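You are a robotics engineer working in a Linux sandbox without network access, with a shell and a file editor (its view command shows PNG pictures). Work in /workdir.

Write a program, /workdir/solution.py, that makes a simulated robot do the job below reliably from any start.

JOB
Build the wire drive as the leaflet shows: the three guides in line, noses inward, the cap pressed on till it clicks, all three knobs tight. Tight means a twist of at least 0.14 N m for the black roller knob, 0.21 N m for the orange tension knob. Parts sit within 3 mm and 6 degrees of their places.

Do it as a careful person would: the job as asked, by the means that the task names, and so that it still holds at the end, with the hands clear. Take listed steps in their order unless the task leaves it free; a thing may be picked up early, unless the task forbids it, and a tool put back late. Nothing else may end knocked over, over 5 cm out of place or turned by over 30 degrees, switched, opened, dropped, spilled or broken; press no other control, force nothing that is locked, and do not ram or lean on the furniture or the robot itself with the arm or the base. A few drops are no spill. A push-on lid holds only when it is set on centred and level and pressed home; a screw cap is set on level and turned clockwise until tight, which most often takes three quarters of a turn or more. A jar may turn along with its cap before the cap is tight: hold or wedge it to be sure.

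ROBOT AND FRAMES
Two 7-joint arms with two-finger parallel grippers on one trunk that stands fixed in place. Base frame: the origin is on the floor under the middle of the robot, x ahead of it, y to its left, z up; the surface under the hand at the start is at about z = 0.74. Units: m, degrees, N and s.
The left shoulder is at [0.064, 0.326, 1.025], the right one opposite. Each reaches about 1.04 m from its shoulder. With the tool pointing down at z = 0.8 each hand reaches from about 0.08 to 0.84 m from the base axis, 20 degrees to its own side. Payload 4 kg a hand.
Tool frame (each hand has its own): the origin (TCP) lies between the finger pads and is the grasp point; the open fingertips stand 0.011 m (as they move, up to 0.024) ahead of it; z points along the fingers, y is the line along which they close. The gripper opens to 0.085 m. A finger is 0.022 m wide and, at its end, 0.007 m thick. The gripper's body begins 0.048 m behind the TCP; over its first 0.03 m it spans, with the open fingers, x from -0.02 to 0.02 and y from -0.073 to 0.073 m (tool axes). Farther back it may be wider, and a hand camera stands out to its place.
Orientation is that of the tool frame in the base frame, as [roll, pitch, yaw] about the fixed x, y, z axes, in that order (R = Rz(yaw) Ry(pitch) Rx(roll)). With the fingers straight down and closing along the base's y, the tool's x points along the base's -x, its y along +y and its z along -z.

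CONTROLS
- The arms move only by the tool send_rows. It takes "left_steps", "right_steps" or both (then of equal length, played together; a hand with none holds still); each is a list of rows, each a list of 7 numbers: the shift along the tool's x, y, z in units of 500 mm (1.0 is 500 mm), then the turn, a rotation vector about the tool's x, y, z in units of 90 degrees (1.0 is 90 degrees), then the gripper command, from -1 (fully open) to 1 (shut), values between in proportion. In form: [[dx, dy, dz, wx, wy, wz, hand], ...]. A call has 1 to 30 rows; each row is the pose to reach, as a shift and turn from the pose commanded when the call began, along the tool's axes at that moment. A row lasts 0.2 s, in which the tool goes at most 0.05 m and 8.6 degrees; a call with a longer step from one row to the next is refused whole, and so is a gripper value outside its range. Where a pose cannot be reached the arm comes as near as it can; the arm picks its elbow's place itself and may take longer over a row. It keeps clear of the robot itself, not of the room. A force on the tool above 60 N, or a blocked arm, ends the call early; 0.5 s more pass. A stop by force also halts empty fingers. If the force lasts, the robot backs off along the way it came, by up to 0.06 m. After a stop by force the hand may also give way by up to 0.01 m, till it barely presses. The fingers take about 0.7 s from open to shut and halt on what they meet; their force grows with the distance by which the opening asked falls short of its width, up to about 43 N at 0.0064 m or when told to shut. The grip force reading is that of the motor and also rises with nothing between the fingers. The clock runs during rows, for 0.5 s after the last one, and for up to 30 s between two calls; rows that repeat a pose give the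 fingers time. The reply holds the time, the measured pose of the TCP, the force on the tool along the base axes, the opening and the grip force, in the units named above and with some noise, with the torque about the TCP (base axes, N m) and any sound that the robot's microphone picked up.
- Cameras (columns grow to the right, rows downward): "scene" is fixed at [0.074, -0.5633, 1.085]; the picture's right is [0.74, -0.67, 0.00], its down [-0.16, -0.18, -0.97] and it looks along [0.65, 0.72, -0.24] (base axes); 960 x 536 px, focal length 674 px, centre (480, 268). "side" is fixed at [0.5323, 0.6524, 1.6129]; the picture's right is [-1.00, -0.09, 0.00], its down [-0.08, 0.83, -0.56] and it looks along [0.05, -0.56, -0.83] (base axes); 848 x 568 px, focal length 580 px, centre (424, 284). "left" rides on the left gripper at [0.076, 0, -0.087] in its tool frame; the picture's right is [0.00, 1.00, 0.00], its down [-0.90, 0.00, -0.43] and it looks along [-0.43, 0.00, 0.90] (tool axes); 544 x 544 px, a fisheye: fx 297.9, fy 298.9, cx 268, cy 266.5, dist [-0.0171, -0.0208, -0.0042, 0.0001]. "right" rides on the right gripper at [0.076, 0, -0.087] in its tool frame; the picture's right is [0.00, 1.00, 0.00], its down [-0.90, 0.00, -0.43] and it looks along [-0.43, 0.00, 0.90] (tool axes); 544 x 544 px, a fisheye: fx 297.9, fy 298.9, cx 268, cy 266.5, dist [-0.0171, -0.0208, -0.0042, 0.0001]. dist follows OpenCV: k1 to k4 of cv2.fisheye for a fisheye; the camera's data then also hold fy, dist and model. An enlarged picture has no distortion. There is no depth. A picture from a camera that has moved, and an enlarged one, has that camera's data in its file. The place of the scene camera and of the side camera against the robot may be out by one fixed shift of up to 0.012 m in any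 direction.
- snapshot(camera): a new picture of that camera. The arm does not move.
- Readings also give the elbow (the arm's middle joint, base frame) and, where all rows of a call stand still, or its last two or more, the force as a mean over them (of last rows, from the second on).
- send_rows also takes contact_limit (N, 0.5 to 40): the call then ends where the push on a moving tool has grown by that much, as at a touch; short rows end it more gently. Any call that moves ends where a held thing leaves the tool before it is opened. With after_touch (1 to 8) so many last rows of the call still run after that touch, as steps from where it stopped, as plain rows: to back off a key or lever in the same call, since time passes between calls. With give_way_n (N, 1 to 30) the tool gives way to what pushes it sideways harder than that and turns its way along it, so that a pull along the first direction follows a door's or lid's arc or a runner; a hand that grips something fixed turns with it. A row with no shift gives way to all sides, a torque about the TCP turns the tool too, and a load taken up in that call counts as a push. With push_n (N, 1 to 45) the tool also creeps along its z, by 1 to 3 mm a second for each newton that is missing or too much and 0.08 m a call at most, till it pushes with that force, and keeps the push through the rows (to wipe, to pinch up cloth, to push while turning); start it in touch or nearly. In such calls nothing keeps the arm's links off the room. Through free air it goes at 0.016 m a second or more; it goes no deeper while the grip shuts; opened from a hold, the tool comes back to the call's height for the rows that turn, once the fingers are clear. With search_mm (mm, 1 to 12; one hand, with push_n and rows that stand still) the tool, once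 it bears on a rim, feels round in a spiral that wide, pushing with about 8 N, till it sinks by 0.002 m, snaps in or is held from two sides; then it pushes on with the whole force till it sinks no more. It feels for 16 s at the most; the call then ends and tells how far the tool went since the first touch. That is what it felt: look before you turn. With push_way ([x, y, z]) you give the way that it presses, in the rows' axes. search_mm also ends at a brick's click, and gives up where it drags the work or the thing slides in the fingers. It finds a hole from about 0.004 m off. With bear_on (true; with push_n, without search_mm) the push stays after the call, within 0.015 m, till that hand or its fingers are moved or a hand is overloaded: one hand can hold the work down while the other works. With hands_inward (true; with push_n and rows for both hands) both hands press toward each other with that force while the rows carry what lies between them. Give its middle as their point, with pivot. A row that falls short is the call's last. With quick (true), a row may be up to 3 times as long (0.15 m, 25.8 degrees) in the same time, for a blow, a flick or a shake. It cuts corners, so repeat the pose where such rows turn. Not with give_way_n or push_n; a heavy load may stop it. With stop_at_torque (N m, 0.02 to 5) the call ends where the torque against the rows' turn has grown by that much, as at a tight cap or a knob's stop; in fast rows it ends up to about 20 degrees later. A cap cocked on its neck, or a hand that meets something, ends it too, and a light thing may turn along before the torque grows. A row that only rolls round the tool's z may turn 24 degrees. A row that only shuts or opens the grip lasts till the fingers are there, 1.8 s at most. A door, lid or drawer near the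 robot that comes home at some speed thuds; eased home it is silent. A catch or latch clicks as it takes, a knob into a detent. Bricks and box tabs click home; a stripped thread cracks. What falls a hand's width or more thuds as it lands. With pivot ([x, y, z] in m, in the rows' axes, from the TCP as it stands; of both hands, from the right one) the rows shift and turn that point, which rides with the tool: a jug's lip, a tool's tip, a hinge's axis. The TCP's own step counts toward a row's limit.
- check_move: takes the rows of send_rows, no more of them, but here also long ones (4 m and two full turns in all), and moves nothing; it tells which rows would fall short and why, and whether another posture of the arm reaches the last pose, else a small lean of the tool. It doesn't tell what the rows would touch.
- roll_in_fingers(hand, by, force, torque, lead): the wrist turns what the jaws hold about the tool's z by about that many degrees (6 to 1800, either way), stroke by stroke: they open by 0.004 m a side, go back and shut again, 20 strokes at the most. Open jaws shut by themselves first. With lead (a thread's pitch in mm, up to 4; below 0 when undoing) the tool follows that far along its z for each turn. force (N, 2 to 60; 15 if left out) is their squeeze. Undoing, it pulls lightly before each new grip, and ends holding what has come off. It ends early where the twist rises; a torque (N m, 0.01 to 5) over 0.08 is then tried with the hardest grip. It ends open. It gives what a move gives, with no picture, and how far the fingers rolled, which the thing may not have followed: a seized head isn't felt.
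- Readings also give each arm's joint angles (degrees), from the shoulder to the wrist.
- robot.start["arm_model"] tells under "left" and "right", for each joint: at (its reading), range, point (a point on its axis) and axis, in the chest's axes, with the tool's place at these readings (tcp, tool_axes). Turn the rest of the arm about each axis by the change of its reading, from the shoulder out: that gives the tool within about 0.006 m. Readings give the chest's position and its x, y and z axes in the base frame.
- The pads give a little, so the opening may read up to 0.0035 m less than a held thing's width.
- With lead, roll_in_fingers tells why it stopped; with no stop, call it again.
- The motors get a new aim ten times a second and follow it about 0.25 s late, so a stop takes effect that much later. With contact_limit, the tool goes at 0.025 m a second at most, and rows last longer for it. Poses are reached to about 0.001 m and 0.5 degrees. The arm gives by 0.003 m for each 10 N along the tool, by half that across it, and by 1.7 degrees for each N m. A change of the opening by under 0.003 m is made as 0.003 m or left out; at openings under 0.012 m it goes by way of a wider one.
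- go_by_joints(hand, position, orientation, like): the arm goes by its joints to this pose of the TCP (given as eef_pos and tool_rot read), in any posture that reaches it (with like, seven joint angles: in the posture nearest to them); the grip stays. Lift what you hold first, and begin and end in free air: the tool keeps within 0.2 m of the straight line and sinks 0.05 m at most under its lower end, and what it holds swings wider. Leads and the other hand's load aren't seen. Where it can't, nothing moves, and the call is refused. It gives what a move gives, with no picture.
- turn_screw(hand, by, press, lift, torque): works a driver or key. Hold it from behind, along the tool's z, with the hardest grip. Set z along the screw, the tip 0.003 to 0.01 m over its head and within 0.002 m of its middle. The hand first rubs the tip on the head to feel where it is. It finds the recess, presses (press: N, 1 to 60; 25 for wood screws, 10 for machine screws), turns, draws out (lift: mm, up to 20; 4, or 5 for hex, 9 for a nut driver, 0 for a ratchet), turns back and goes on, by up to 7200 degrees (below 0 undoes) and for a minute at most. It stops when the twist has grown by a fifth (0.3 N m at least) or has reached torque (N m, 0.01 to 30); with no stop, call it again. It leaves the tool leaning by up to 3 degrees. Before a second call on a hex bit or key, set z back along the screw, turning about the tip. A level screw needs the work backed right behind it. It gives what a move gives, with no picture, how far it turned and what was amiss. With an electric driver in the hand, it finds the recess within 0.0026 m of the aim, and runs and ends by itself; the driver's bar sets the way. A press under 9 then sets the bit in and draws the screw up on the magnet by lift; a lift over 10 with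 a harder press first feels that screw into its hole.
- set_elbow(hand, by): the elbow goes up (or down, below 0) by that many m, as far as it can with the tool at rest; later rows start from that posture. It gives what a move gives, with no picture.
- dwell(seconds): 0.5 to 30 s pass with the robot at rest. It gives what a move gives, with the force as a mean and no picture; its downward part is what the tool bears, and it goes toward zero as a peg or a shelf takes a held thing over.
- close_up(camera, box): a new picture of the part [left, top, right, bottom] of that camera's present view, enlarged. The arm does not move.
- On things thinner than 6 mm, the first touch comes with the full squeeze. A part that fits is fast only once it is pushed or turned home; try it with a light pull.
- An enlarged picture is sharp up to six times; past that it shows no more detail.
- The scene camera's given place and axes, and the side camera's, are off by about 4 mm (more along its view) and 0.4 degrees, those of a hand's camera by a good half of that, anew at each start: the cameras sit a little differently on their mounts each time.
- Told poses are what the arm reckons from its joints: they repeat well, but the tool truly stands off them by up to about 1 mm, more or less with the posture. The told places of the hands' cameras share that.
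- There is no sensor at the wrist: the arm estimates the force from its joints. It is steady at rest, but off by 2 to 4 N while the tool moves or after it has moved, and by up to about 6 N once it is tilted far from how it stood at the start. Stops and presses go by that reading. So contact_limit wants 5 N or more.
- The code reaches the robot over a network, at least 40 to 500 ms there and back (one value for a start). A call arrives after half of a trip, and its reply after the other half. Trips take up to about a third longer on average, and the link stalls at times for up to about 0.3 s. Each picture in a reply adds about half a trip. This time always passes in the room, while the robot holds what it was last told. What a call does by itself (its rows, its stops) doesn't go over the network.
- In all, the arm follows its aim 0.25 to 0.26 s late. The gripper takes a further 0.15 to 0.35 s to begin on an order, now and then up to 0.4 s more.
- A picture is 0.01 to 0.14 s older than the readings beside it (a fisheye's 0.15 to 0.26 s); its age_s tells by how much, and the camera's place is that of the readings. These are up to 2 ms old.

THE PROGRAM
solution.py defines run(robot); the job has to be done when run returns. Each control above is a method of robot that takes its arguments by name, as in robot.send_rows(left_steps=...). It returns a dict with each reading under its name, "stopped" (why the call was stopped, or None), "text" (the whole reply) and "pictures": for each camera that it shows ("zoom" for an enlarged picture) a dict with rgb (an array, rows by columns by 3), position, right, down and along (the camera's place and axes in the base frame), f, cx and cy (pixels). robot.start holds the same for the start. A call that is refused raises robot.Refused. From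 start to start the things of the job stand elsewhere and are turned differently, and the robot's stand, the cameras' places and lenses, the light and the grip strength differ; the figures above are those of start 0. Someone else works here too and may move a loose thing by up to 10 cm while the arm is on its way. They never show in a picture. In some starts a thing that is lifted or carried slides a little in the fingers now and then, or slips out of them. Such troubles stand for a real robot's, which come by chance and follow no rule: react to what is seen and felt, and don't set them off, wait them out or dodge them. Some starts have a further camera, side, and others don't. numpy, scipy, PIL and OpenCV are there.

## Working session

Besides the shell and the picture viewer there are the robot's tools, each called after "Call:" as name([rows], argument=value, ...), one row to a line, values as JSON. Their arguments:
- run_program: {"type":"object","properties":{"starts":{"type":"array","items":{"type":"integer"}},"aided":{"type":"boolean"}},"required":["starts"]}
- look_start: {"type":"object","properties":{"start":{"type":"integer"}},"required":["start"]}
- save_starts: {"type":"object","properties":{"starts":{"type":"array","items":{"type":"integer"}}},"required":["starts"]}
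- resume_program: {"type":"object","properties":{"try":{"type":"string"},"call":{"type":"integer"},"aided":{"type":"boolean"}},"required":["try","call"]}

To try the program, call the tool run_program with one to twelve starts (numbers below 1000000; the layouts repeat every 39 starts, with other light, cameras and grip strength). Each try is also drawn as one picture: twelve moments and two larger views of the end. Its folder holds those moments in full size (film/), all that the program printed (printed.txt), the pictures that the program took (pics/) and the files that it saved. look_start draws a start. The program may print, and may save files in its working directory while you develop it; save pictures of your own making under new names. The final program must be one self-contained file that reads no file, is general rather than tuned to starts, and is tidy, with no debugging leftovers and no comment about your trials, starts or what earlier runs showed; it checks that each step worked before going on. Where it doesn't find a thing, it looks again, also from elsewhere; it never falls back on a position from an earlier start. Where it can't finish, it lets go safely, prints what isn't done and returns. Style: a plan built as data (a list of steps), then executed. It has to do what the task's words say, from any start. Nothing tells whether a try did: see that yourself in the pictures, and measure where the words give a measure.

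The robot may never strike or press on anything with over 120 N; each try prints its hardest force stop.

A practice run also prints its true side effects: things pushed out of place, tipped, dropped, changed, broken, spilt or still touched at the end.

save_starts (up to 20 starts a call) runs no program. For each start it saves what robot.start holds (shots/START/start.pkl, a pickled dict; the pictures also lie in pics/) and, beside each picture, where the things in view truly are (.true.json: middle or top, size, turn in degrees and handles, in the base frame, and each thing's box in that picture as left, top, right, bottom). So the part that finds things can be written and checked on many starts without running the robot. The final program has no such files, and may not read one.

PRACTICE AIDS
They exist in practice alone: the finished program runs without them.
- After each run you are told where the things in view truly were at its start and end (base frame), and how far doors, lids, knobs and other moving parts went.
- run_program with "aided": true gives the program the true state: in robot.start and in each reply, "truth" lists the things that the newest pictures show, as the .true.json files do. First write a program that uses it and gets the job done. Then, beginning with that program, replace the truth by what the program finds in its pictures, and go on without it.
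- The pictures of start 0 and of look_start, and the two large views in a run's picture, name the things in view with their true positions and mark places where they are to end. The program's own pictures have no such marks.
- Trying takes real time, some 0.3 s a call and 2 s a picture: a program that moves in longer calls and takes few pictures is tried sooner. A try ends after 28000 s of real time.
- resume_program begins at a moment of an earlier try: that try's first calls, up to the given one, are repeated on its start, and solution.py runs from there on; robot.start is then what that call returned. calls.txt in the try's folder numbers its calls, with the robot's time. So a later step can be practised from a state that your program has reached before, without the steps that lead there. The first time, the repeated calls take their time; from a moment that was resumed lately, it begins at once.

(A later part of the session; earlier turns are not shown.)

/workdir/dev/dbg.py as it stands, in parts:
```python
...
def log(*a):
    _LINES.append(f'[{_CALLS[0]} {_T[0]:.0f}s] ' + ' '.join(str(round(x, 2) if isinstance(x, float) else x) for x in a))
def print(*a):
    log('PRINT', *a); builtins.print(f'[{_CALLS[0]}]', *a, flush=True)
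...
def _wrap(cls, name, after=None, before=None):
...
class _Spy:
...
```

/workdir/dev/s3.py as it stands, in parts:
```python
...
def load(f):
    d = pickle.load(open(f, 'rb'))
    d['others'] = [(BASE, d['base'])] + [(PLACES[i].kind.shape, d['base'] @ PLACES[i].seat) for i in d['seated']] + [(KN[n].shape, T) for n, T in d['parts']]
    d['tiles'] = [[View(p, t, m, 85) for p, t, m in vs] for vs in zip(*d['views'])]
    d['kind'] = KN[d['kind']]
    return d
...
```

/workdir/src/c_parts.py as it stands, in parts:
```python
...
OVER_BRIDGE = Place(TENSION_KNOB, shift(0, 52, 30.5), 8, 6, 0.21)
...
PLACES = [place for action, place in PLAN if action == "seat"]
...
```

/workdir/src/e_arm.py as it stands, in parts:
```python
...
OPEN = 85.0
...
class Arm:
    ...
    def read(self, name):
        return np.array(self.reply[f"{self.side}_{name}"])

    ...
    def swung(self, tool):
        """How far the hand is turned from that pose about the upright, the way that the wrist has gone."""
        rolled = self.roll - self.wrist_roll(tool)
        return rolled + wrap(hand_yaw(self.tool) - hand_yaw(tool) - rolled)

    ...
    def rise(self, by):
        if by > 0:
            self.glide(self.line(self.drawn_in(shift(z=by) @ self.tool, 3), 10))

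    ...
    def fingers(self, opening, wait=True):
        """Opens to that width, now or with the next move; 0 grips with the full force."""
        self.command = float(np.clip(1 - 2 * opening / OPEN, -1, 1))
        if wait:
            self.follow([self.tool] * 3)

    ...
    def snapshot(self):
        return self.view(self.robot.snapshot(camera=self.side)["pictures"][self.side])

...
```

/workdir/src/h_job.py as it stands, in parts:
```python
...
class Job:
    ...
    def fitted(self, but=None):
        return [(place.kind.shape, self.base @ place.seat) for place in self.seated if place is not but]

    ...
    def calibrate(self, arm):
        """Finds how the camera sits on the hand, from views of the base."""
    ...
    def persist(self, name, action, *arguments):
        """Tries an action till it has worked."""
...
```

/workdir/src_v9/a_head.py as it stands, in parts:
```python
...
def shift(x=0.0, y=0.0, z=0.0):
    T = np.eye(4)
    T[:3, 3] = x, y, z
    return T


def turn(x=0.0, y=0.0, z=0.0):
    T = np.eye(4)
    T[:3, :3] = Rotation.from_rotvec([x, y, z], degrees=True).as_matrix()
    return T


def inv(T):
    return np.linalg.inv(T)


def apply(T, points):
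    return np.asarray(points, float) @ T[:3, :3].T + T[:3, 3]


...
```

View /tmp/t.png

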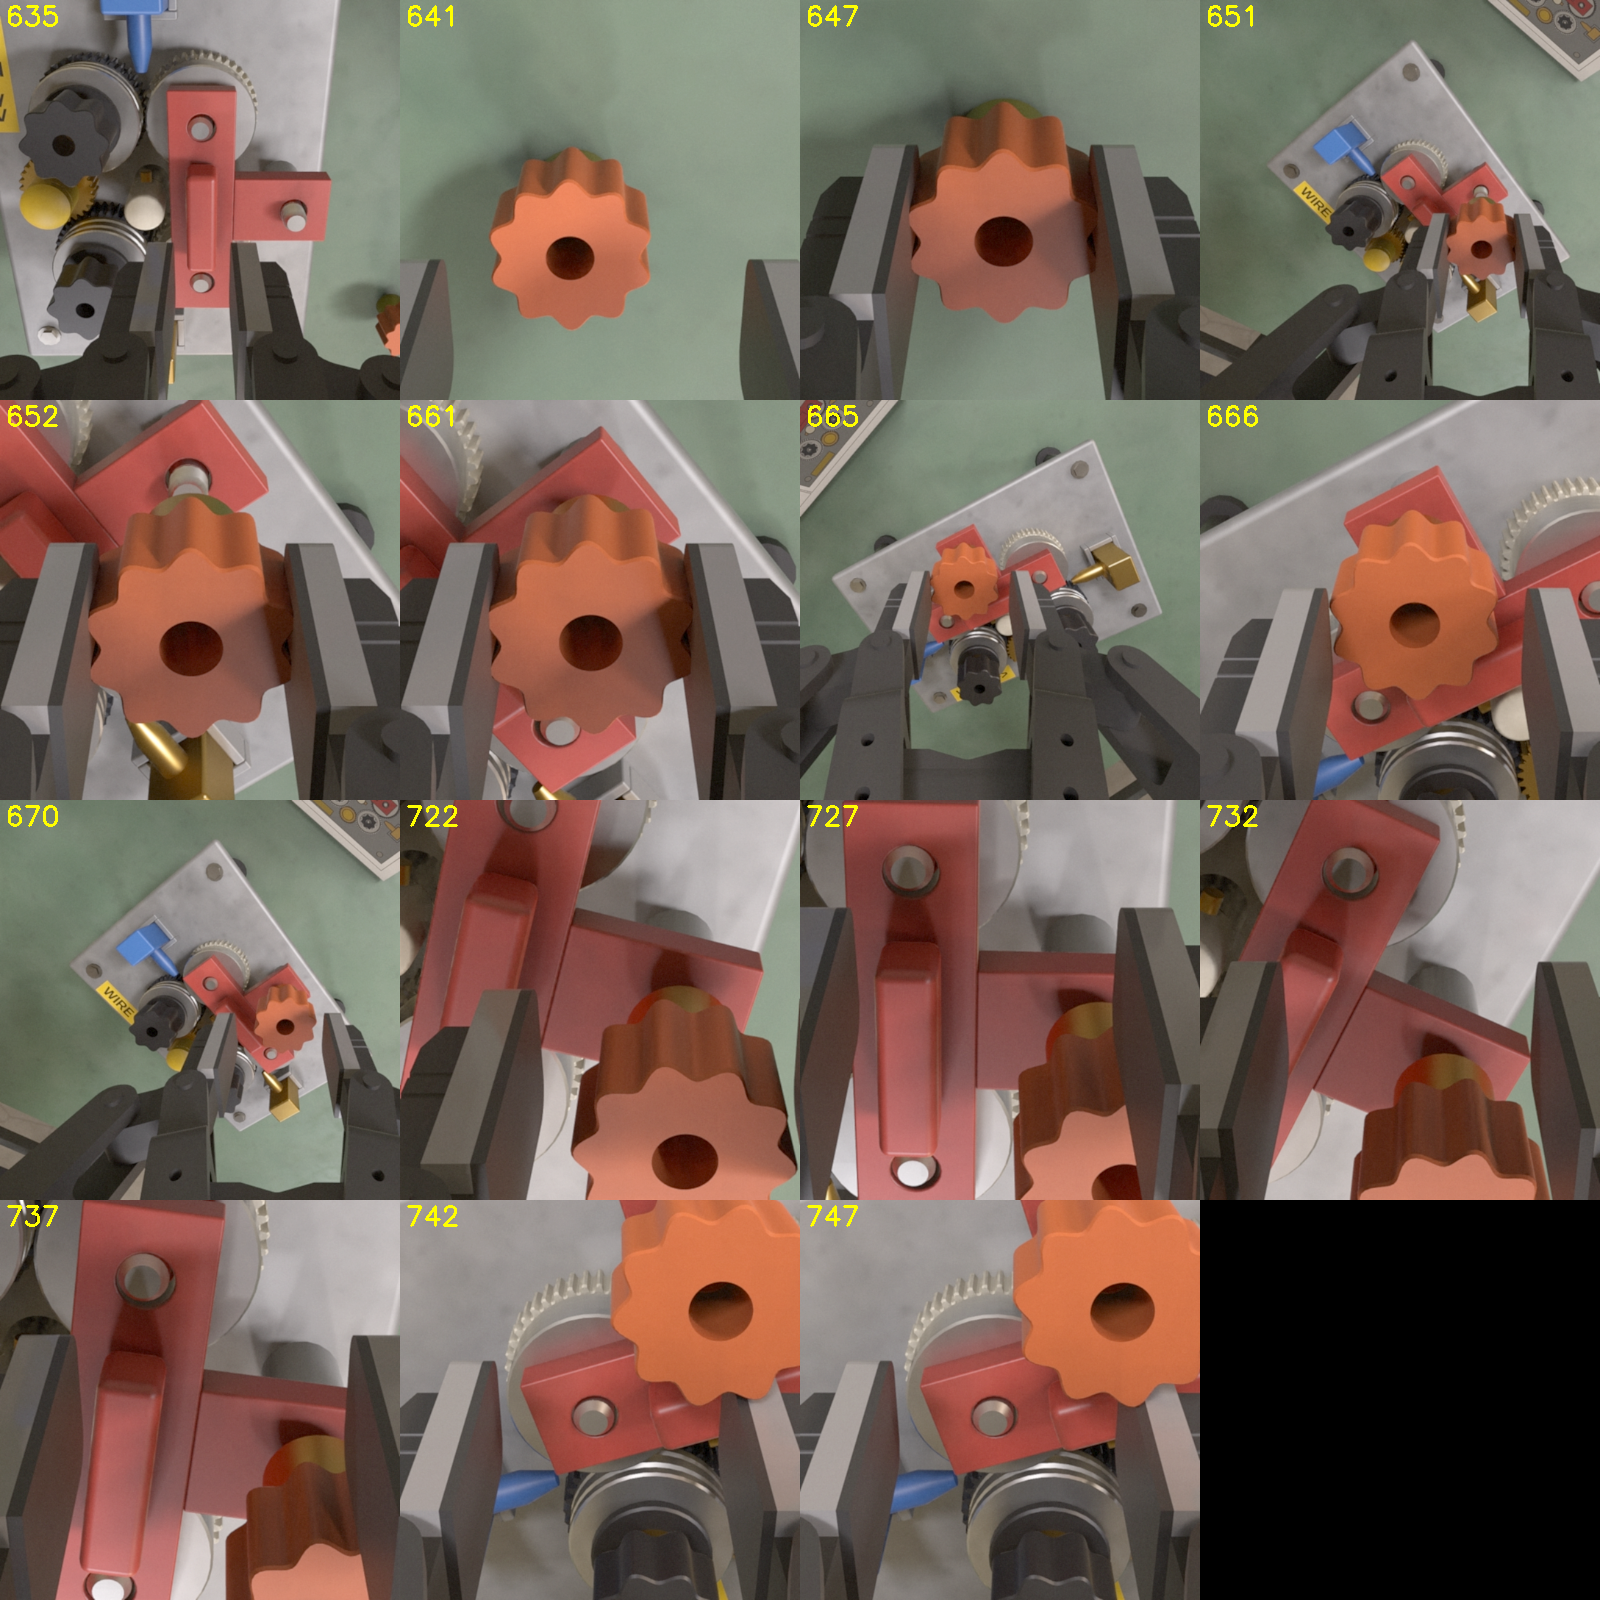

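```bash
cd /workdir; cat dev/r1.py; echo ------; cat dev/r2.py; cat build.sh; cat dev/ed.py; sed -n 1,208p src/d_view.py
```

```text
def run(robot):
    import pickle
    s0 = pickle.load(open('/workdir/shots/0/start.pkl', 'rb'))
    class R:
        start = s0; Refused = robot.Refused
        def __getattr__(s, n): return getattr(robot, n)
    job = Job(R())
    arm = job.arms[1]; job.active = arm
    arm.reply = robot.dwell(seconds=0.5)
    arm.command = 1 - 2 * 36.5 / 85
    def truth(name):
        r = robot.snapshot(camera='right')
        return [t for t in r['truth'] if name in t['name']]
    print(truth('tension'), truth('base'))
    t = truth('tension')[0]
    axis = np.array(t['centre']) * 1000
    tool = arm.tool
    print('tool', tool[:3, 3], 'axis', axis, arm.read('joint angles'))
    def swing(a, n, **k):
        start = arm.swung(tool)
        r = arm.follow([about(axis, x) @ tool for x in np.linspace(start, a, n + 1)[1:]], **k)
        print('  swing', round(start, 1), '->', round(arm.swung(tool), 1), (r or '')[:30], arm.read('ft_torque'), arm.read('contact_force'), arm.opening)
    def tell():
        t = truth('tension')[0]; print('knob', t['centre'], t['yaw'], t['tilt'])
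    for a, b in ((0, -27), (0, -27), (90, -40), (90, -40), (90, -40), (90, -40), (90, -40), (90, -40), (90, -40), (90, -40), (0, -27), (0, -27)):
        swing(a, 2 + int(abs(a - arm.swung(tool)) / 7))
        arm.fingers(0); print('  gripped', arm.read('ft_torque'), arm.read('contact_force'), arm.opening); tell()
        swing(b, 30, stop_at_torque=0.37); tell()
        arm.fingers(36.5); tell()
------


# ---- resume in the middle of a build (development only)
_START, _DONE, _SIDE = 313, 2, 0
_init = Job.__init__
def _init2(self, robot):
    robot.start = pickle.load(open(f'/workdir/shots/{_START}/start.pkl', 'rb'))
    _init(self, robot)
    for arm in self.arms:
        arm.reply = robot.dwell(seconds=0.5)
        arm.fingers(OPEN)
        arm.rise(60)
    self.active = self.arms[_SIDE]
    self.seated = [place for action, place in PLAN[:_DONE] if action == 'seat']
    _JOB[0] = self
Job.__init__ = _init2
_survey = Job.survey
def _survey2(self):
    self.search = lambda *a: True
    _survey(self)
    del self.search
    self.doubts = [self.base[:3, 3]]
Job.survey = _survey2
_PLAN = PLAN
_run2 = run
def run(robot):
    global PLAN
    class P(list):
        def __iter__(s): return iter(_PLAN[_DONE:_DONE + 3])
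    PLAN = P(_PLAN)
    _run2(robot)
#!/bin/bash
cd /workdir; cat src/*.py "$@" > solution.py; python3 -m py_compile solution.py
def edit(p, *pairs):
    p='/workdir/src/'+p; s=open(p).read()
    for a,b in pairs:
        assert s.count(a)==1, (p, a, s.count(a))
        s=s.replace(a,b)
    open(p,'w').write(s)
def between(p, a, b, new):
    p='/workdir/src/'+p; s=open(p).read()
    i=s.index(a); j=s.index(b, i) if b else len(s)
    open(p,'w').write(s[:i]+new+s[j:])
# ---------------------------------------------------------------- pictures


def to_pixels(picture, d):
    """Where points, given in the camera's frame, lie in a fisheye or an enlarged picture."""
    if picture.get("model") != "fisheye":
        return d[..., :2] / np.maximum(d[..., 2:], 1) * picture["f"] + (picture["cx"], picture["cy"])
    angle = np.arctan2(norm(d[..., :2]), d[..., 2])
    bent = angle * (1 + sum(k * angle ** (2 * i + 2) for i, k in enumerate(picture["dist"])))
    return unit(d[..., :2]) * bent[..., None] * (picture["f"], picture["fy"]) + (picture["cx"], picture["cy"])


def doubled(normals):
    return np.c_[normals[:, 0] ** 2 - normals[:, 1] ** 2, 2 * normals[:, 0] * normals[:, 1]]


class View:
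    """A hand camera's picture with the poses of the camera (x right, y down, z along the view) and the hand."""

    def __init__(self, picture, tool, mount, opening):
        self.picture, self.tool, self.camera = picture, tool, tool @ mount
        self.hand = hand_shape(opening), tool
        self.size = np.array(picture["rgb"].shape[1::-1])
        self.fields = {}

    @cached_property
    def log(self):
        return cv2.GaussianBlur(np.log(self.picture["rgb"].astype(np.float32) + 8), (0, 0), 1.0)

    @cached_property
    def warmth(self):
        return self.log[..., 0] - self.log[..., 2]

    @property
    def eye(self):
        return self.camera[:3, 3]

    def project(self, points, camera=None):
        return to_pixels(self.picture, apply(inv(self.camera if camera is None else camera), points))

    def scale(self, point):
        """Pixels to the mm at that point."""
        return self.picture["f"] / max(apply(inv(self.camera), point)[2], 1)

    def sample(self, image, pixels):
        """The image's values at a two-dimensional array of pixels."""
        return cv2.remap(image, np.asarray(pixels, np.float32), None, cv2.INTER_LINEAR)

    def field(self, blur):
        """Edge directions as (cos, sin) of twice their angle, with a length of up to 1 for a clear edge."""
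        blur = max(1.0, round(blur * 2) / 2)
        if blur not in self.fields:
            soft = cv2.GaussianBlur(self.log, (0, 0), 0.5 * blur)
            gx, gy = (cv2.Sobel(soft, cv2.CV_32F, *d) / 8 for d in ((1, 0), (0, 1)))
            xx, yy, xy = (cv2.GaussianBlur((a * b).sum(2), (0, 0), 0.6 * blur)
                          for a, b in ((gx, gx), (gy, gy), (gx, gy)))
            floor = 4 * np.median(xx + yy) + (0.06 / (1.5 + blur)) ** 2
            self.fields[blur] = np.dstack([xx - yy, 2 * xy]) / (xx + yy + floor)[..., None]
        return self.fields[blur]

    def sees(self, points, bodies):
        """Which points lie in the picture, and behind neither the hand nor the bodies."""
        pixels = self.project(points)
        seen = ((pixels > 4) & (pixels < self.size - 5)).all(-1)
        for shape, T in [*bodies, self.hand]:
            seen[seen] = ~shape.hides(apply(inv(T), points[seen]), apply(inv(T), self.eye))
        return seen

    def edges(self, shape, T, others, cut=True):
        """The model's edge points that this picture should show, their pixels, and their normals there."""
        eye = apply(inv(T), self.eye)
        edges = shape.edges(eye)
        edges = edges[~shape.hides(edges[:, :3], eye)]
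        edges = edges[self.sees(apply(T, edges[:, :3]), others)] if cut else edges
        pixels = self.project(apply(T, edges[:, :3]))
        along = unit(self.project(apply(T, edges[:, :3] + 0.1 * edges[:, 3:])) - pixels)
        return edges[:, :3], pixels, along[:, ::-1] * (1, -1)

    def agreement(self, shape, T, others, blur=0.25):
        """How well the picture shows the model's edges, the inner ones too (up to 1), and how many there are."""
        _, pixels, normals = self.edges(shape, T, others)
        if len(pixels) < 24:
            return 0.0, 0
        values = (self.sample(self.field(blur * self.scale(T[:3, 3])), pixels[None])[0] * doubled(normals)).sum(1)
        inner = values[np.argsort(norm(pixels - pixels.mean(0)))[:len(values) // 6]]
        return min(values.mean(), inner.mean() + 0.3), len(values)

    def snap(self, pixels, normals, reach):
        """How far along its normal the picture's edge lies from each pixel, and a weight for it."""
        steps = np.arange(-np.ceil(2 * reach) - 2, np.ceil(2 * reach) + 3) / 2
        line = pixels[:, None] + steps[:, None] * normals[:, None]
        aside = (normals[:, ::-1] * (1.3, -1.3))[:, None]
        profile = sum(self.sample(self.log, line + k * aside) for k in (-1, 0, 1)) / 3
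        slope = norm(profile[:, 2:] - profile[:, :-2])
        before, here, after = slope[:, :-2], slope[:, 1:-1], slope[:, 2:]
        steps = steps[2:-2]
        merit = ((here > before) & (here >= after)) * np.sqrt(here) * np.exp(-0.5 * (steps / (0.6 * reach)) ** 2)
        best = np.arange(len(pixels)), merit.argmax(1)
        fine = (before - after)[best] / np.minimum((before + after - 2 * here)[best], -1e-9) / 4
        weight = np.clip((here[best] - 0.012) / 0.05, 0, 1) * (merit[best] > 0)
        return steps[best[1]] + np.clip(fine, -0.25, 0.25), weight


def match(view, shape, poses, others, spread, step, axes=((1, 0, 0), (0, 1, 0))):
    """Tries the poses, each shifted over a grid along two axes; gives the one that suits the edges best."""
    line = np.arange(-np.ceil(spread / step), np.ceil(spread / step) + 1) * step
    grid = np.array(list(product(line, line))) @ np.array(axes, float)
    best = -1.0, poses[0]
    for T in poses:
        points, pixels, normals = view.edges(shape, T, others)
        if len(points) < 12:
            continue
        every = slice(None, None, 1 + len(points) // 400)
        pixels, normals, middle = pixels[every], normals[every], apply(T, points.mean(0))
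        field = view.field(0.7 * step * view.scale(middle))
        moved = np.float32(pixels) + np.float32(view.project(middle + grid) - view.project(middle))[:, None]
        scores = view.sample(field, moved).reshape(len(grid), -1) @ np.float32(doubled(normals)).ravel() / len(pixels)
        if scores.max() > best[0]:
            best = scores.max(), shift(*grid[scores.argmax()]) @ T
    return best[1]


def adjust(sights, model, start, sigma, reaches):
    """Least squares on edges. A sight is (view, shape, others); model(x, i) gives the poses of camera and
    thing in sight i. The parameters x are held to their start by sigma."""
    x, sigma = np.array(start, float), np.array(sigma, float)
    for reach in reaches:
        rows, errors, weights = [], [], []
        for i, (view, shape, others) in enumerate(sights):
            view.camera, T = model(x, i)
            points, pixels, normals = view.edges(shape, T, others)
            if len(points) == 0:
                continue
            scale = view.scale(apply(T, points.mean(0)))
            offsets, weight = view.snap(pixels, normals, max(1.5, reach * scale))
            trials = [model(x + 0.01 * e, i) for e in np.eye(len(x))]
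            rows.append(np.array([((view.project(apply(U, points), C) - pixels) * normals).sum(1)
                                  for C, U in trials]).T / (0.01 * scale))
            errors.append(offsets / scale)
            weights.append(weight)
        if not rows:
            break
        J, e, w, dx = np.vstack(rows), np.concatenate(errors), np.concatenate(weights), np.zeros(len(x))
        for _ in range(6):
            W = w / (1 + ((e - J @ dx) / (0.4 * reach)) ** 2) / 0.5 ** 2
            stiffness = J.T @ (J * W[:, None]) + np.diag(sigma ** -2)
            dx = np.linalg.solve(stiffness, J.T @ (W * e) + (start - x) / sigma ** 2)
        x = x + dx
    return x


Fit = namedtuple("Fit", "pose score count")

FLAT = (3, 3, 0.01, 0.01, 0.01, 3)  # how free a thing is that rests on a level surface


def refine(view, shape, T, sigma, others, reaches=(1.2, 0.8, 0.5, 0.4), depth=3.0):
    """The pose near T that fits the picture best. Sigma tells how free each of its six parameters is, and
    depth how far the camera's place may be out along the line of sight."""
    view, camera = copy(view), view.camera
    sight = unit(apply(T, shape.middle) - view.eye)

    def model(x, _):
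        return shift(*-x[6] * sight) @ camera, nudged(T, x[:6])

    view.camera, T = model(adjust([(view, shape, others)], model, np.zeros(7), (*sigma, depth), reaches), 0)
    return Fit(T, *view.agreement(shape, T, others))


def locate(view, kind, guess, others, spread, swing):
    """Finds a resting part within the spread and the swing of a guess."""
    step = 0.6 if kind.folds > 20 else 1.2
    swing = min(swing, 180 / kind.folds) if kind.folds else 0
    n = int(np.radians(swing) * kind.radius / step)
    middle = apply(guess, kind.shape.middle)
    poses = [about(middle, k * swing / (n + 0.5)) @ guess for k in range(-n, n + 1)]
    fit = refine(view, kind.shape, match(view, kind.shape, poses, others, spread, step), FLAT, others)
    if kind in (INLET_GUIDE, OUTLET_GUIDE):  # the block suits the picture either way round; only the nose tells
        turned = refine(view, kind.shape, fit.pose @ turn(z=180), FLAT, others)
        return max(fit, turned, key=lambda f: f.count * (f.score - 0.3))
    return with_nozzles(view, fit.pose, others) if kind is CENTRE_GUIDE else fit


def brassiness(view, T, points):
    """How much warmer than the white centre guide in that pose the picture is at points in its frame."""
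    white = np.median(view.sample(view.warmth, view.project(around(T, 3, 24, 28))[None]))
    return np.clip(view.sample(view.warmth, view.project(apply(T, points))[None])[0] - white, 0, 0.6)


def with_nozzles(view, T, others):
    """The centre guide's fit, turned so that its nozzles lie where the picture shows brass."""
    poses = [T @ turn(z=a) for a in range(-90, 90, 2)]
    evidence = [(brassiness(view, U, NOZZLE_TOPS) - 0.2)
                @ view.sees(apply(U, NOZZLE_TOPS), [(CENTRE_GUIDE.shape, U), *others]) for U in poses]
    evidence = sum(np.roll(evidence, k) for k in range(-2, 3)) / 5
    fit = refine(view, CENTRE_GUIDE.shape, poses[evidence.argmax()], FLAT, others)
    return fit if evidence.max() > 1.5 else Fit(T, 0.0, 0)


def locate_base(view, guess, others, spread, swing):
    if not swing:
        T = match(view, BASE, [guess], others, spread, 0.5)
        return refine(view, BASE, T, (2, 2, 0.01, 0.01, 0.01, 0.3), others, (1.8, 1.2, 0.7, 0.5), 1.0)
    poses = [shift(z=z) @ guess @ turn(z=a) for a in range(-swing, swing + 1) for z in (-4, 0, 4)]
    T = match(view, BASE, poses, others, spread, 1.0)
    return refine(view, BASE, T, (3, 3, 3, 0.4, 0.4, 3), others, (1.8, 1.2, 0.7, 0.5), 0.01)
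```

```bash
cd /workdir; cat > dev/r3.py <<'EOF'


# ---- resume at a knob that has been set on (development only)
_START, _SIDE, _PLACE = 27, 1, OVER_BRIDGE
def _tell(arm, tag):
    arm.robot.snapshot(camera=arm.side)
    t = {x['name']: x for x in _TRUTH[0]}
    b, k = t.get('wire drive base'), t.get(_PLACE.kind.name)
    log('   T', tag, 'base', b and (np.array(b['centre'][:2]) * 1000, b['yaw']), 'knob', k and (np.array(k['centre']) * 1000, k['yaw'], k['tilt']),
        'in tool', k and apply(inv(arm.tool), np.array(k['centre']) * 1000), 'F', arm.read('contact_force'), 'open', arm.opening)
if os.environ.get('TELL', '1') == '1':
    _wrap(Job, 'swing', lambda self, r, arm, place, tool, angle, gripping: _tell(arm, f'swung {angle:.0f} {gripping} {arm.swung(tool):.0f}'),
          lambda self, arm, place, tool, angle, gripping: gripping and _tell(arm, 'gripped'))
def run(robot):
    spy = _Spy(robot)
    spy.start = pickle.load(open(f'/workdir/shots/{_START}/start.pkl', 'rb'))
    try:
        job = Job(spy)
        for arm in job.arms:
            arm.reply = spy.dwell(seconds=0.5)
        arm = job.active = job.arms[_SIDE]
        arm.fingers(40); arm.rise(40); arm.fingers(OPEN)
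        spy.snapshot(camera=arm.side)
        b = [x for x in _TRUTH[0] if 'base' in x['name']][0]
        c = np.array(b['centre']) * 1000
        job.base = shift(c[0], c[1], 818) @ turn(z=b['yaw']) @ shift(y=-2.4)
        job.seated = PLACES[:PLACES.index(_PLACE) + 1]
        job.bench.room += 100
        _tell(arm, 'start')
        job.calibrate(arm)
        job.persist('screw', job.screw, _PLACE)
        _tell(arm, 'end')
    finally:
        open('log.txt', 'w').write('\n'.join(_LINES) + '\n')
EOF
./build.sh dev/dbg.py dev/r3.py
```

```text
(no output)
```

Call:
resume_program(try="037_start27", call=666, aided=true)

```text
start 27: the program crashed; ended at 1241 s after 26 calls; force stops 0; side effects: none; picture: runs/039_start27/film.png
truly, at the start (base frame, m): wire drive base middle [0.674, -0.038, 0.798], turned -109.0 degrees; brass pinion middle [0.832, 0.37, 0.745], turned -59.0 degrees; white centre guide middle [0.59, 0.298, 0.755], turned -81.0 degrees; black drive gear middle [0.658, 0.359, 0.751], turned 160.0 degrees; grooved feed roller middle [0.516, 0.339, 0.746], turned -108.0 degrees; geared pressure roller middle [0.469, -0.201, 0.751], turned -50.0 degrees; black drive gear middle [0.426, 0.239, 0.751], turned 114.0 degrees; grooved feed roller middle [0.581, 0.432, 0.746], turned -20.0 degrees; geared pressure roller middle [0.464, -0.061, 0.751], turned -71.0 degrees; blue inlet guide middle [0.572, 0.227, 0.756], turned 23.0 degrees; brass outlet guide middle [0.615, 0.152, 0.756], turned 74.0 degrees; red pressure bridge middle [0.469, 0.13, 0.75], turned -116.0 degrees; yellow shaft cap middle [0.686, 0.231, 0.748], turned 163.0 degrees; black roller knob middle [0.671, 0.275, 0.751], turned 78.0 degrees; black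 roller knob middle [0.511, 0.47, 0.751], turned 74.0 degrees; orange tension knob middle [0.769, -0.201, 0.757], turned -71.0 degrees
truly, at the end (base frame, m): wire drive base middle [0.674, -0.037, 0.798], turned -109.0 degrees; brass pinion middle [0.638, -0.025, 0.823], turned -7.0 degrees; white centre guide middle [0.672, -0.037, 0.833], turned -108.0 degrees; black drive gear middle [0.663, -0.002, 0.829], turned 107.0 degrees; grooved feed roller middle [0.643, -0.059, 0.834], turned -177.0 degrees; geared pressure roller middle [0.681, -0.071, 0.829], turned -64.0 degrees; black drive gear middle [0.643, -0.059, 0.829], turned 53.0 degrees; grooved feed roller middle [0.663, -0.002, 0.834], turned -30.0 degrees; geared pressure roller middle [0.7, -0.014, 0.829], turned -37.0 degrees; blue inlet guide middle [0.692, 0.023, 0.834], turned -109.0 degrees; brass outlet guide middle [0.652, -0.096, 0.834], turned 71.0 degrees; red pressure bridge middle [0.706, -0.048, 0.85], turned -109.0 degrees; yellow shaft cap middle [0.638, -0.025, 0.837], turned 144.0 degrees; black roller knob middle [0.643, -0.058, 0.852], turned -154.0 degrees; black roller knob middle [0.663, -0.002, 0.852], turned 29.0 degrees; orange tension knob middle [0.721, -0.053, 0.873], turned -152.0 degrees
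Traceback (most recent call last):
  File "solution.py", line 2057, in run
    job.calibrate(arm)
    ~~~~~~~~~~~~~^^^^^
  File "solution.py", line 1931, in g
    r = f(self, *a, **k)
  File "solution.py", line 1309, in calibrate
    raise Trouble("the base is not where it was")
<run_path>.Trouble: the base is not where it was
```

```bash
cd /workdir; cat runs/039_start27/log.txt | cut -c1-250; ls runs/039_start27
```

```text
[7 1219s]    T start base (array([674., -37.]), -109.0) knob (array([721., -53., 873.]), -152.0, 0) in tool [ -2.74 -11.82  78.13] F [-1.5  0.4  0.8] open 85.1
[13 1224s]   base calibrate 0.42 [ 0.5  -1.23  0.11  0.1   0.46  0.05] v0013_base
[17 1231s]   base calibrate 0.47 [-0.98 -0.21  0.48 -0.16  0.14  0.14] v0017_base
[21 1234s]   base calibrate 0.43 [-1.08 -0.03  0.44 -0.32 -0.    0.19] v0021_base
[26 1241s]   base calibrate 0.2 [-1.12 -1.06  0.13 -0.17  0.15  0.09] v0026_base
calls.txt
film
film.png
log.txt
pics
printed.txt
solution.py
v0013_base.jpg
v0017_base.jpg
v0021_base.jpg
v0026_base.jpg
```

```bash
cd /workdir; python3 - <<'EOF'
s=open('dev/r3.py').read()
s=s.replace("        job.calibrate(arm)\n","""        global _locate_base, _adjust
        lb, ad = _locate_base, _adjust
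        _locate_base = lambda view, guess, others, *a: lb(view, guess, job.fitted(), *a)
        _adjust = lambda sights, *a: ad([(v, s, job.fitted()) for v, s, _ in sights], *a)
        job.calibrate(arm)
        _locate_base, _adjust = lb, ad
""")
open('dev/r3.py','w').write(s)
EOF
./build.sh dev/dbg.py dev/r3.py
```

```text
(no output)
```

Call:
resume_program(try="037_start27", call=666, aided=true)

```text
start 27: the program ran to its end; ended at 1547 s after 179 calls; force stops 0; side effects: none; picture: runs/040_start27/film.png
truly, at the start (base frame, m): wire drive base middle [0.674, -0.038, 0.798], turned -109.0 degrees; brass pinion middle [0.832, 0.37, 0.745], turned -59.0 degrees; white centre guide middle [0.59, 0.298, 0.755], turned -81.0 degrees; black drive gear middle [0.658, 0.359, 0.751], turned 160.0 degrees; grooved feed roller middle [0.516, 0.339, 0.746], turned -108.0 degrees; geared pressure roller middle [0.469, -0.201, 0.751], turned -50.0 degrees; black drive gear middle [0.426, 0.239, 0.751], turned 114.0 degrees; grooved feed roller middle [0.581, 0.432, 0.746], turned -20.0 degrees; geared pressure roller middle [0.464, -0.061, 0.751], turned -71.0 degrees; blue inlet guide middle [0.572, 0.227, 0.756], turned 23.0 degrees; brass outlet guide middle [0.615, 0.152, 0.756], turned 74.0 degrees; red pressure bridge middle [0.469, 0.13, 0.75], turned -116.0 degrees; yellow shaft cap middle [0.686, 0.231, 0.748], turned 163.0 degrees; black roller knob middle [0.671, 0.275, 0.751], turned 78.0 degrees; black roller knob middle [0.511, 0.47, 0.751], turned 74.0 degrees; orange tension knob middle [0.769, -0.201, 0.757], turned -71.0 degrees
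truly, at the end (base frame, m): wire drive base middle [0.674, -0.037, 0.798], turned -109.0 degrees; brass pinion middle [0.638, -0.025, 0.823], turned -7.0 degrees; white centre guide middle [0.671, -0.037, 0.833], turned -108.0 degrees; black drive gear middle [0.662, -0.002, 0.829], turned 107.0 degrees; grooved feed roller middle [0.643, -0.059, 0.834], turned -177.0 degrees; geared pressure roller middle [0.681, -0.071, 0.829], turned -64.0 degrees; black drive gear middle [0.643, -0.059, 0.829], turned 53.0 degrees; grooved feed roller middle [0.663, -0.002, 0.834], turned -30.0 degrees; geared pressure roller middle [0.7, -0.014, 0.829], turned -37.0 degrees; blue inlet guide middle [0.692, 0.022, 0.834], turned -109.0 degrees; brass outlet guide middle [0.651, -0.096, 0.834], turned 71.0 degrees; red pressure bridge middle [0.706, -0.048, 0.851], turned -109.0 degrees; yellow shaft cap middle [0.638, -0.025, 0.837], turned 144.0 degrees; black roller knob middle [0.643, -0.058, 0.852], turned -154.0 degrees; black roller knob middle [0.663, -0.002, 0.852], turned 29.0 degrees; orange tension knob middle [0.721, -0.053, 0.866], turned -111.0 degrees
```

```bash
cd /workdir; cat runs/040_start27/log.txt | sed 's/array//g' | cut -c1-210 | grep -v "^.*call send_rows" | head -150
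```

```text
[7 1219s]    T start base (([674., -37.]), -109.0) knob (([721., -53., 873.]), -152.0, 0) in tool [ -2.46 -11.    78.41] F [-2.   0.9 -1.3] open 85.1
[12 1224s]   base calibrate 0.81 [-1.05  0.41  0.93 -0.08  0.2   0.14] 
[17 1231s]   base calibrate 0.86 [-1.22 -0.47  0.64 -0.09  0.08  0.14] 
[21 1235s]   base calibrate 0.84 [-1.4   0.26  0.62 -0.16  0.1   0.09] 
[27 1244s]   base calibrate 0.84 [-0.87 -1.23  0.22  0.04 -0.21  0.25] 
[27 1244s] CAL right [ 0.73  0.96  0.98  0.23 -0.09  0.02]
[30 1250s]   base sight_base 0.81 [ 0.31 -0.15  0.   -0.    0.    0.01] v0030_base
[30 1250s] REACH orange tension knob right 5 15.07
[35 1255s]   move {'contact_limit': 8} [-0.16  0.6  -0.21 -0.03 -0.14 -0.16] [-0.5  0.   1.1] 
[35 1255s]   leeway [-85, 60]
[37 1258s]    T swung 60 False 60 base (([674., -37.]), -109.0) knob (([721., -53., 873.]), -152.0, 0) in tool [-0.64  1.34 19.22] F [-0.8 -0.6  0.6] open 39.2
[39 1260s]    T gripped base (([674., -37.]), -109.0) knob (([721., -53., 873.]), -152.0, 0) in tool [-0.03  0.59 19.98] F [1.1 0.7 0.5] open 28.8
[41 1267s]    T swung -85 True -85 base (([674., -37.]), -109.0) knob (([721., -53., 872.]), 63.0, 0) in tool [-0.25 -0.51 20.35] F [-0.5 -2.1 -2. ] open 28.8
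[42 1269s]   stroke 60.0 -85.0 
[42 1269s]   leeway [-85, 60]
[44 1275s]    T swung 60 False 60 base (([674., -37.]), -109.0) knob (([721., -53., 872.]), 63.0, 0) in tool [-0.2   0.61 21.66] F [-0.7  1.4  1.8] open 36.7
[46 1276s]    T gripped base (([674., -37.]), -109.0) knob (([721., -53., 872.]), 63.0, 0) in tool [-0.53  0.44 21.33] F [1.3 1.2 1.5] open 29.2
[48 1284s]    T swung -85 True -85 base (([674., -37.]), -109.0) knob (([721., -53., 872.]), -82.0, 0) in tool [-0.64 -0.57 20.63] F [ 4.2 -1.1  0.1] open 29.2
[49 1286s]   stroke 60.0 -85.0 
[49 1286s]   leeway [-85, 60]
[51 1292s]    T swung 60 False 60 base (([674., -37.]), -109.0) knob (([721., -53., 872.]), -82.0, 0) in tool [-1.06  1.62 21.7 ] F [ 1.4 -0.5 -0.5] open 37.3
[53 1293s]    T gripped base (([674., -37.]), -109.0) knob (([721., -53., 872.]), -82.0, 0) in tool [-0.63  0.33 22.13] F [3.  0.6 0.1] open 29.2
[55 1300s]    T swung -85 True -85 base (([674., -37.]), -109.0) knob (([721., -53., 871.]), 133.0, 0) in tool [-0.59 -0.61 22.34] F [6.  0.9 1.3] open 29.2
[56 1302s]   stroke 60.0 -85.0 
[56 1302s]   leeway [-85, 60]
[58 1308s]    T swung 60 False 60 base (([674., -37.]), -109.0) knob (([721., -53., 871.]), 133.0, 0) in tool [-0.93  2.   20.09] F [-1.  -0.2  0.1] open 37.3
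[60 1309s]    T gripped base (([674., -37.]), -109.0) knob (([721., -53., 871.]), 133.0, 0) in tool [-0.9   0.33 20.3 ] F [ 1.8  0.9 -0.1] open 28.8
[62 1316s]    T swung -85 True -85 base (([674., -37.]), -109.0) knob (([721., -53., 871.]), -11.0, 0) in tool [-0.76 -0.66 19.91] F [ 3.9  2.  -5.7] open 28.8
[63 1318s]   stroke 60.0 -85.0 
[63 1318s]   leeway [-85, 60]
[65 1323s]    T swung 60 False 60 base (([674., -37.]), -109.0) knob (([721., -53., 871.]), -11.0, 0) in tool [-0.52  2.77 23.62] F [-1.7  0.9 -0.3] open 36.7
[67 1325s]    T gripped base (([674., -37.]), -109.0) knob (([721., -53., 871.]), -11.0, 0) in tool [-1.06  0.76 24.4 ] F [ 1.3  1.8 -0.5] open 28.4
[69 1333s]    T swung -85 True -85 base (([674., -37.]), -109.0) knob (([721., -53., 870.]), -156.0, 0) in tool [-1.06 -0.59 24.9 ] F [ 1.3 -0.1  4.1] open 28.4
[70 1335s]   stroke 60.0 -85.0 
[70 1335s]   leeway [-85, 60]
[72 1340s]    T swung 60 False 60 base (([674., -37.]), -109.0) knob (([721., -53., 870.]), -156.0, 0) in tool [-0.26  1.08 22.36] F [ 1.1  0.4 -0.6] open 36.4
[74 1342s]    T gripped base (([674., -37.]), -109.0) knob (([721., -53., 870.]), -156.0, 0) in tool [-0.49  0.43 22.94] F [ 2.   1.1 -1.1] open 28.4
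[76 1349s]    T swung -85 True -85 base (([674., -37.]), -109.0) knob (([721., -53., 870.]), 59.0, 0) in tool [-0.71 -0.57 22.53] F [ 4.5 -2.5  0.5] open 28.4
[77 1351s]   stroke 60.0 -85.0 
[77 1351s]   leeway [-85, 60]
[79 1356s]    T swung 60 False 60 base (([674., -37.]), -109.0) knob (([721., -53., 870.]), 59.0, 0) in tool [-1.14  1.06 23.1 ] F [-1.3  1.2  1.3] open 36.4
[81 1358s]    T gripped base (([674., -37.]), -109.0) knob (([721., -53., 870.]), 59.0, 0) in tool [-1.14  0.31 22.79] F [1.3 0.4 1.1] open 28.8
[83 1365s]    T swung -85 True -85 base (([674., -37.]), -109.0) knob (([721., -53., 869.]), -86.0, 0) in tool [-1.18 -0.69 23.39] F [3.9 0.9 0.1] open 28.8
[84 1367s]   stroke 60.0 -85.0 
[84 1367s]   leeway [-85, 60]
[86 1372s]    T swung 60 False 60 base (([674., -37.]), -109.0) knob (([721., -53., 869.]), -86.0, 0) in tool [-1.52  2.36 24.45] F [-0.4 -1.   1. ] open 36.7
[88 1374s]    T gripped base (([674., -37.]), -109.0) knob (([721., -53., 869.]), -86.0, 0) in tool [-1.82  0.34 24.74] F [1.7 0.  1.1] open 29.2
[90 1383s]    T swung -85 True -85 base (([674., -37.]), -109.0) knob (([721., -53., 869.]), 129.0, 0) in tool [-1.68 -0.73 24.35] F [ 6.5  0.3 -1.7] open 29.2
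[91 1385s]   stroke 60.0 -85.0 
[91 1385s]   leeway [-85, 60]
[93 1391s]    T swung 60 False 60 base (([674., -37.]), -109.0) knob (([721., -53., 869.]), 129.0, 0) in tool [-0.86  2.89 23.3 ] F [ 0.4 -0.2  0.5] open 37.3
[95 1392s]    T gripped base (([674., -37.]), -109.0) knob (([721., -53., 869.]), 129.0, 0) in tool [-1.23  0.63 23.99] F [ 5.4  2.1 -0.5] open 29.2
[97 1402s]    T swung -85 True -85 base (([674., -37.]), -109.0) knob (([721., -53., 868.]), -15.0, 0) in tool [-0.71 -0.65 24.34] F [ 5.9  2.9 -2.1] open 28.8
[98 1404s]   stroke 60.0 -85.0 
[98 1404s]   leeway [-85, 60]
[100 1410s]    T swung 60 False 60 base (([674., -37.]), -109.0) knob (([721., -53., 868.]), -15.0, 0) in tool [-0.58  2.94 25.03] F [-1.5  1.3  1.1] open 36.7
[102 1411s]    T gripped base (([674., -37.]), -109.0) knob (([721., -53., 868.]), -15.0, 0) in tool [-0.91  0.77 25.32] F [4.4 2.5 0.3] open 28.8
[104 1419s]    T swung -85 True -85 base (([674., -37.]), -109.0) knob (([721., -53., 868.]), -158.0, 0) in tool [-0.96 -0.61 24.82] F [ 4.9 -0.7 -0.2] open 28.4
[105 1421s]   stroke 60.0 -85.0 
[105 1421s]   leeway [-85, 60]
[107 1426s]    T swung 60 False 60 base (([674., -37.]), -109.0) knob (([721., -53., 868.]), -158.0, 0) in tool [-1.17  3.25 23.76] F [-0.6 -0.2 -0.3] open 36.4
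[109 1428s]    T gripped base (([674., -37.]), -109.0) knob (([721., -53., 868.]), -158.0, 0) in tool [-0.75  0.73 24.83] F [4.2 1.3 0.1] open 28.4
[111 1436s]    T swung -85 True -85 base (([674., -37.]), -109.0) knob (([721., -53., 867.]), 56.0, 0) in tool [-0.81 -0.54 25.02] F [ 0.5 -0.9 -0.1] open 28.4
[112 1437s]   stroke 60.0 -85.0 
[112 1437s]   leeway [-85, 60]
[114 1443s]    T swung 60 False 60 base (([674., -37.]), -109.0) knob (([721., -53., 867.]), 56.0, 0) in tool [-1.29  0.96 26.99] F [ 0.3 -0.4 -0.7] open 36.4
[116 1445s]    T gripped base (([674., -37.]), -109.0) knob (([721., -53., 867.]), 56.0, 0) in tool [-1.71  0.47 26.45] F [ 1.9 -0.3 -0.2] open 28.8
[118 1451s]    T swung -85 True -85 base (([674., -37.]), -109.0) knob (([721., -53., 867.]), -89.0, 0) in tool [-1.41 -0.76 25.88] F [ 7.   2.6 -0.5] open 28.8
[119 1454s]   stroke 60.0 -85.0 
[119 1454s]   leeway [-85, 60]
[121 1459s]    T swung 60 False 60 base (([674., -37.]), -109.0) knob (([721., -53., 867.]), -89.0, 0) in tool [-1.33  1.97 24.77] F [ 0.4 -0.7  0.8] open 36.7
[123 1461s]    T gripped base (([674., -37.]), -109.0) knob (([721., -53., 867.]), -89.0, 0) in tool [-1.06  0.76 25.1 ] F [2.7 0.3 0.6] open 29.2
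[125 1468s]    T swung -85 True -85 base (([674., -37.]), -109.0) knob (([721., -53., 866.]), 126.0, 0) in tool [-1.   -0.79 25.71] F [7.1 1.4 0.3] open 29.2
[126 1470s]   stroke 60.0 -85.0 
[126 1470s]   leeway [-85, 60]
[128 1475s]    T swung 60 False 60 base (([674., -37.]), -109.0) knob (([721., -53., 866.]), 126.0, 0) in tool [-1.07  1.53 28.61] F [-0.3  0.  -0.9] open 36.7
[130 1477s]    T gripped base (([674., -37.]), -109.0) knob (([721., -53., 866.]), 126.0, 0) in tool [-1.04  0.53 28.02] F [ 2.3  0.2 -0.5] open 29.2
[132 1484s]    T swung -85 True -85 base (([674., -37.]), -109.0) knob (([721., -53., 866.]), -18.0, 0) in tool [-0.94 -0.76 27.72] F [ 1.9 -2.5  0.7] open 29.2
[133 1486s]   stroke 60.0 -85.0 
[134 1486s]   sight_knob orange tension knob 0.77 109 [ 0.36 -0.63 -0.    0.    0.   18.16] depth 0.18 v0134_sight_knob
[134 1486s]   knob [ 0.37 -0.65 -0.    0.    0.   18.26]
[134 1486s]   leeway [-85, 60]
[136 1488s]    T swung -54 False -54 base (([674., -37.]), -109.0) knob (([721., -53., 866.]), -18.0, 0) in tool [-0.78 -0.12 26.73] F [ 0.1  1.3 -1.7] open 36.0
[138 1490s]    T gripped base (([674., -37.]), -109.0) knob (([721., -53., 866.]), -18.0, 0) in tool [-0.72 -0.42 27.03] F [-0.5  0.  -0.9] open 29.2
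[140 1497s]    T swung -81 True -80 base (([674., -37.]), -109.0) knob (([721., -53., 866.]), -45.0, 0) in tool [-1.05 -0.5  26.91] F [-0.8 -1.   0.4] open 29.2
[141 1499s]   stroke -53.74 -80.74 
[142 1499s]   sight_knob orange tension knob 0.73 108 [ 0.55 -0.39  0.    0.    0.   -8.13] depth 0.25 v0142_sight_knob
[142 1499s]   knob [ 0.53 -0.37 -0.1   0.    0.   -8.05]
[142 1499s]   holds_fast False
[142 1499s]   leeway [-85, 60]
[144 1505s]    T swung 60 False 60 base (([674., -37.]), -109.0) knob (([721., -53., 866.]), -45.0, 0) in tool [-1.65  0.72 26.46] F [-1.1  0.7  0.2] open 36.0
[146 1506s]    T gripped base (([674., -37.]), -109.0) knob (([721., -53., 866.]), -45.0, 0) in tool [-1.57  0.58 26.77] F [-0.8  0.8  0.9] open 28.8
[148 1510s]    T swung -85 True 3 base (([674., -37.]), -109.0) knob (([721., -53., 866.]), -99.0, 0) in tool [-0.79  0.38 26.53] F [ 2.4  1.2 -0.1] open 28.4
[149 1512s]   stroke 60.0 -85.0 stopped in row 13 (r
[150 1512s]   sight_knob orange tension knob 0.83 108 [ 0.4   0.46 -0.   -0.    0.    9.85] depth 0.47 v0150_sight_knob
[150 1512s]   knob [ 0.32  0.4  -0.23 -0.    0.    9.83]
[150 1512s]   leeway [-85, 60]
[152 1513s]    T swung 10 False 10 base (([674., -37.]), -109.0) knob (([721., -53., 866.]), -99.0, 0) in tool [-0.75  0.37 27.04] F [ 0.5  0.4 -0.7] open 36.4
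[154 1515s]    T gripped base (([674., -37.]), -109.0) knob (([721., -53., 866.]), -99.0, 0) in tool [-0.81  0.44 26.93] F [-0.2  0.3  0. ] open 28.8
[156 1523s]    T swung -17 True -9 base (([674., -37.]), -109.0) knob (([721., -53., 866.]), -107.0, 0) in tool [-0.65  0.17 26.95] F [ 1.2  0.8 -2.3] open 28.4
[157 1524s]   stroke 9.83 -17.17 stopped in row 23 (r
[158 1524s]   sight_knob orange tension knob 0.77 109 [ 0.51  0.28 -0.   -0.    0.    1.53] depth 0.37 v0158_sight_knob
[158 1524s]   knob [ 0.45  0.24 -0.17 -0.    0.    1.59]
[158 1524s]   holds_fast False
[158 1524s]   leeway [-85, 60]
[160 1528s]    T swung 60 False 60 base (([674., -37.]), -109.0) knob (([721., -53., 866.]), -107.0, 0) in tool [-1.04  0.82 27.21] F [ 0.1 -0.5  0.4] open 36.4
[162 1530s]    T gripped base (([674., -37.]), -109.0) knob (([721., -53., 866.]), -107.0, 0) in tool [-1.01  0.62 27.01] F [-1.5 -1.  -0.1] open 28.8
[164 1531s]    T swung -85 True 51 base (([674., -37.]), -109.0) knob (([721., -53., 866.]), -109.0, 0) in tool [-2.45  0.61 26.89] F [ 0.  -1.1 -0.4] open 28.1
[165 1531s]    T gripped base (([674., -37.]), -109.0) knob (([721., -53., 866.]), -109.0, 0) in tool [-2.45  0.61 26.89] F [ 0.  -1.1 -0.4] open 28.1
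[167 1532s]    T swung -85 True 49 base (([674., -37.]), -109.0) knob (([721., -53., 866.]), -111.0, 0) in tool [-2.24  0.59 26.91] F [ 0.3 -1.8  0.8] open 28.1
[168 1534s]   stroke 60.0 -85.0 stopped in row 2 (ri
[169 1534s]   sight_knob orange tension knob 0.87 109 [ 0.23  0.82 -0.   -0.    0.   -1.63] depth 0.44 v0169_sight_knob
[169 1534s]   knob [ 0.22  0.7  -0.25 -0.    0.   -1.7 ]
[169 1534s]   leeway [-85, 60]
[171 1535s]    T swung 34 False 34 base (([674., -37.]), -109.0) knob (([721., -53., 866.]), -111.0, 0) in tool [-0.12  0.27 26.89] F [0.  0.1 0.5] open 36.4
[173 1537s]    T gripped base (([674., -37.]), -109.0) knob (([721., -53., 866.]), -111.0, 0) in tool [-0.06  0.46 27.  ] F [-0.1  0.2  0.5] open 29.2
[175 1544s]    T swung 7 True 18 base (([674., -37.]), -109.0) knob (([721., -53., 866.]), -111.0, 0) in tool [-1.62  0.54 26.96] F [-0.1  0.4  0.8] open 28.1
[176 1546s]   stroke 34.3 7.3 stopped in row 20 (r
[177 1546s]   sight_knob orange tension knob 0.87 109 [ 0.3   0.51 -0.   -0.    0.   -2.43] depth 0.28 v0177_sight_knob
[177 1546s]   knob [ 0.29  0.49 -0.08 -0.    0.   -2.3 ]
[177 1546s]   holds_fast True
[179 1547s]    T end base (([674., -37.]), -109.0) knob (([721., -53., 866.]), -111.0, 0) in tool [-4.05  0.26 54.66] F [-0.7  1.4 -0.8] open 36.4
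```

```bash
cd /workdir; cat > solution.py <<'EOF'
def run(robot):
    r = robot.start
    for k in ('right_eef_pos', 'right_tool_rot', 'right_joint angles', 'right_elbow', 'right_contact_force', 'right_ft_torque', 'right_gripper_width', 'stopped'):
        print(k, r.get(k))
    print([t for t in robot.snapshot(camera='right')['truth'] if 'base' in t['name'] or 'tension' in t['name']])
EOF
grep -a "call" runs/040_start27/log.txt | cut -c1-330 | tail -8
```

```text
[147 1510s]   call send_rows heard None stopped in row 13 (right hand): the torque grew by the amount asked; the commanded pose is now the measured one {} [719.6 -53.6 892.5] [21.2 63.4 -3.7 29.1  2.  82.8 14.9] [ 2.4  1.2 -0.1]
[155 1523s]   call send_rows heard None stopped in row 23 (right hand): the torque grew by the amount asked; the commanded pose is now the measured one {} [719.4 -53.6 892.9] [22.1 62.9 -1.6 30.1  1.1 82.1  3.5] [ 1.2  0.8 -2.3]
[163 1531s]   call send_rows heard None stopped in row 4 (right hand): the torque grew by the amount asked; the commanded pose is now the measured one {} [720.4 -52.9 893. ] [ 19.2  68.5 -10.7  18.2   5.5  91.3  63. ] [ 0.  -1.1 -0.4]
[166 1532s]   call send_rows heard None stopped in row 2 (right hand): the torque grew by the amount asked; the commanded pose is now the measured one {} [720.4 -53.1 893. ] [ 19.1  68.1 -10.6  19.    5.4  90.7  61.8] [ 0.3 -1.8  0.8]
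[174 1544s]   call send_rows heard None stopped in row 20 (right hand): the torque grew by the amount asked; the commanded pose is now the measured one {} [720.1 -53.3 893. ] [20.1 64.1 -6.3 27.6  3.1 84.  30.2] [-0.1  0.4  0.8]
```

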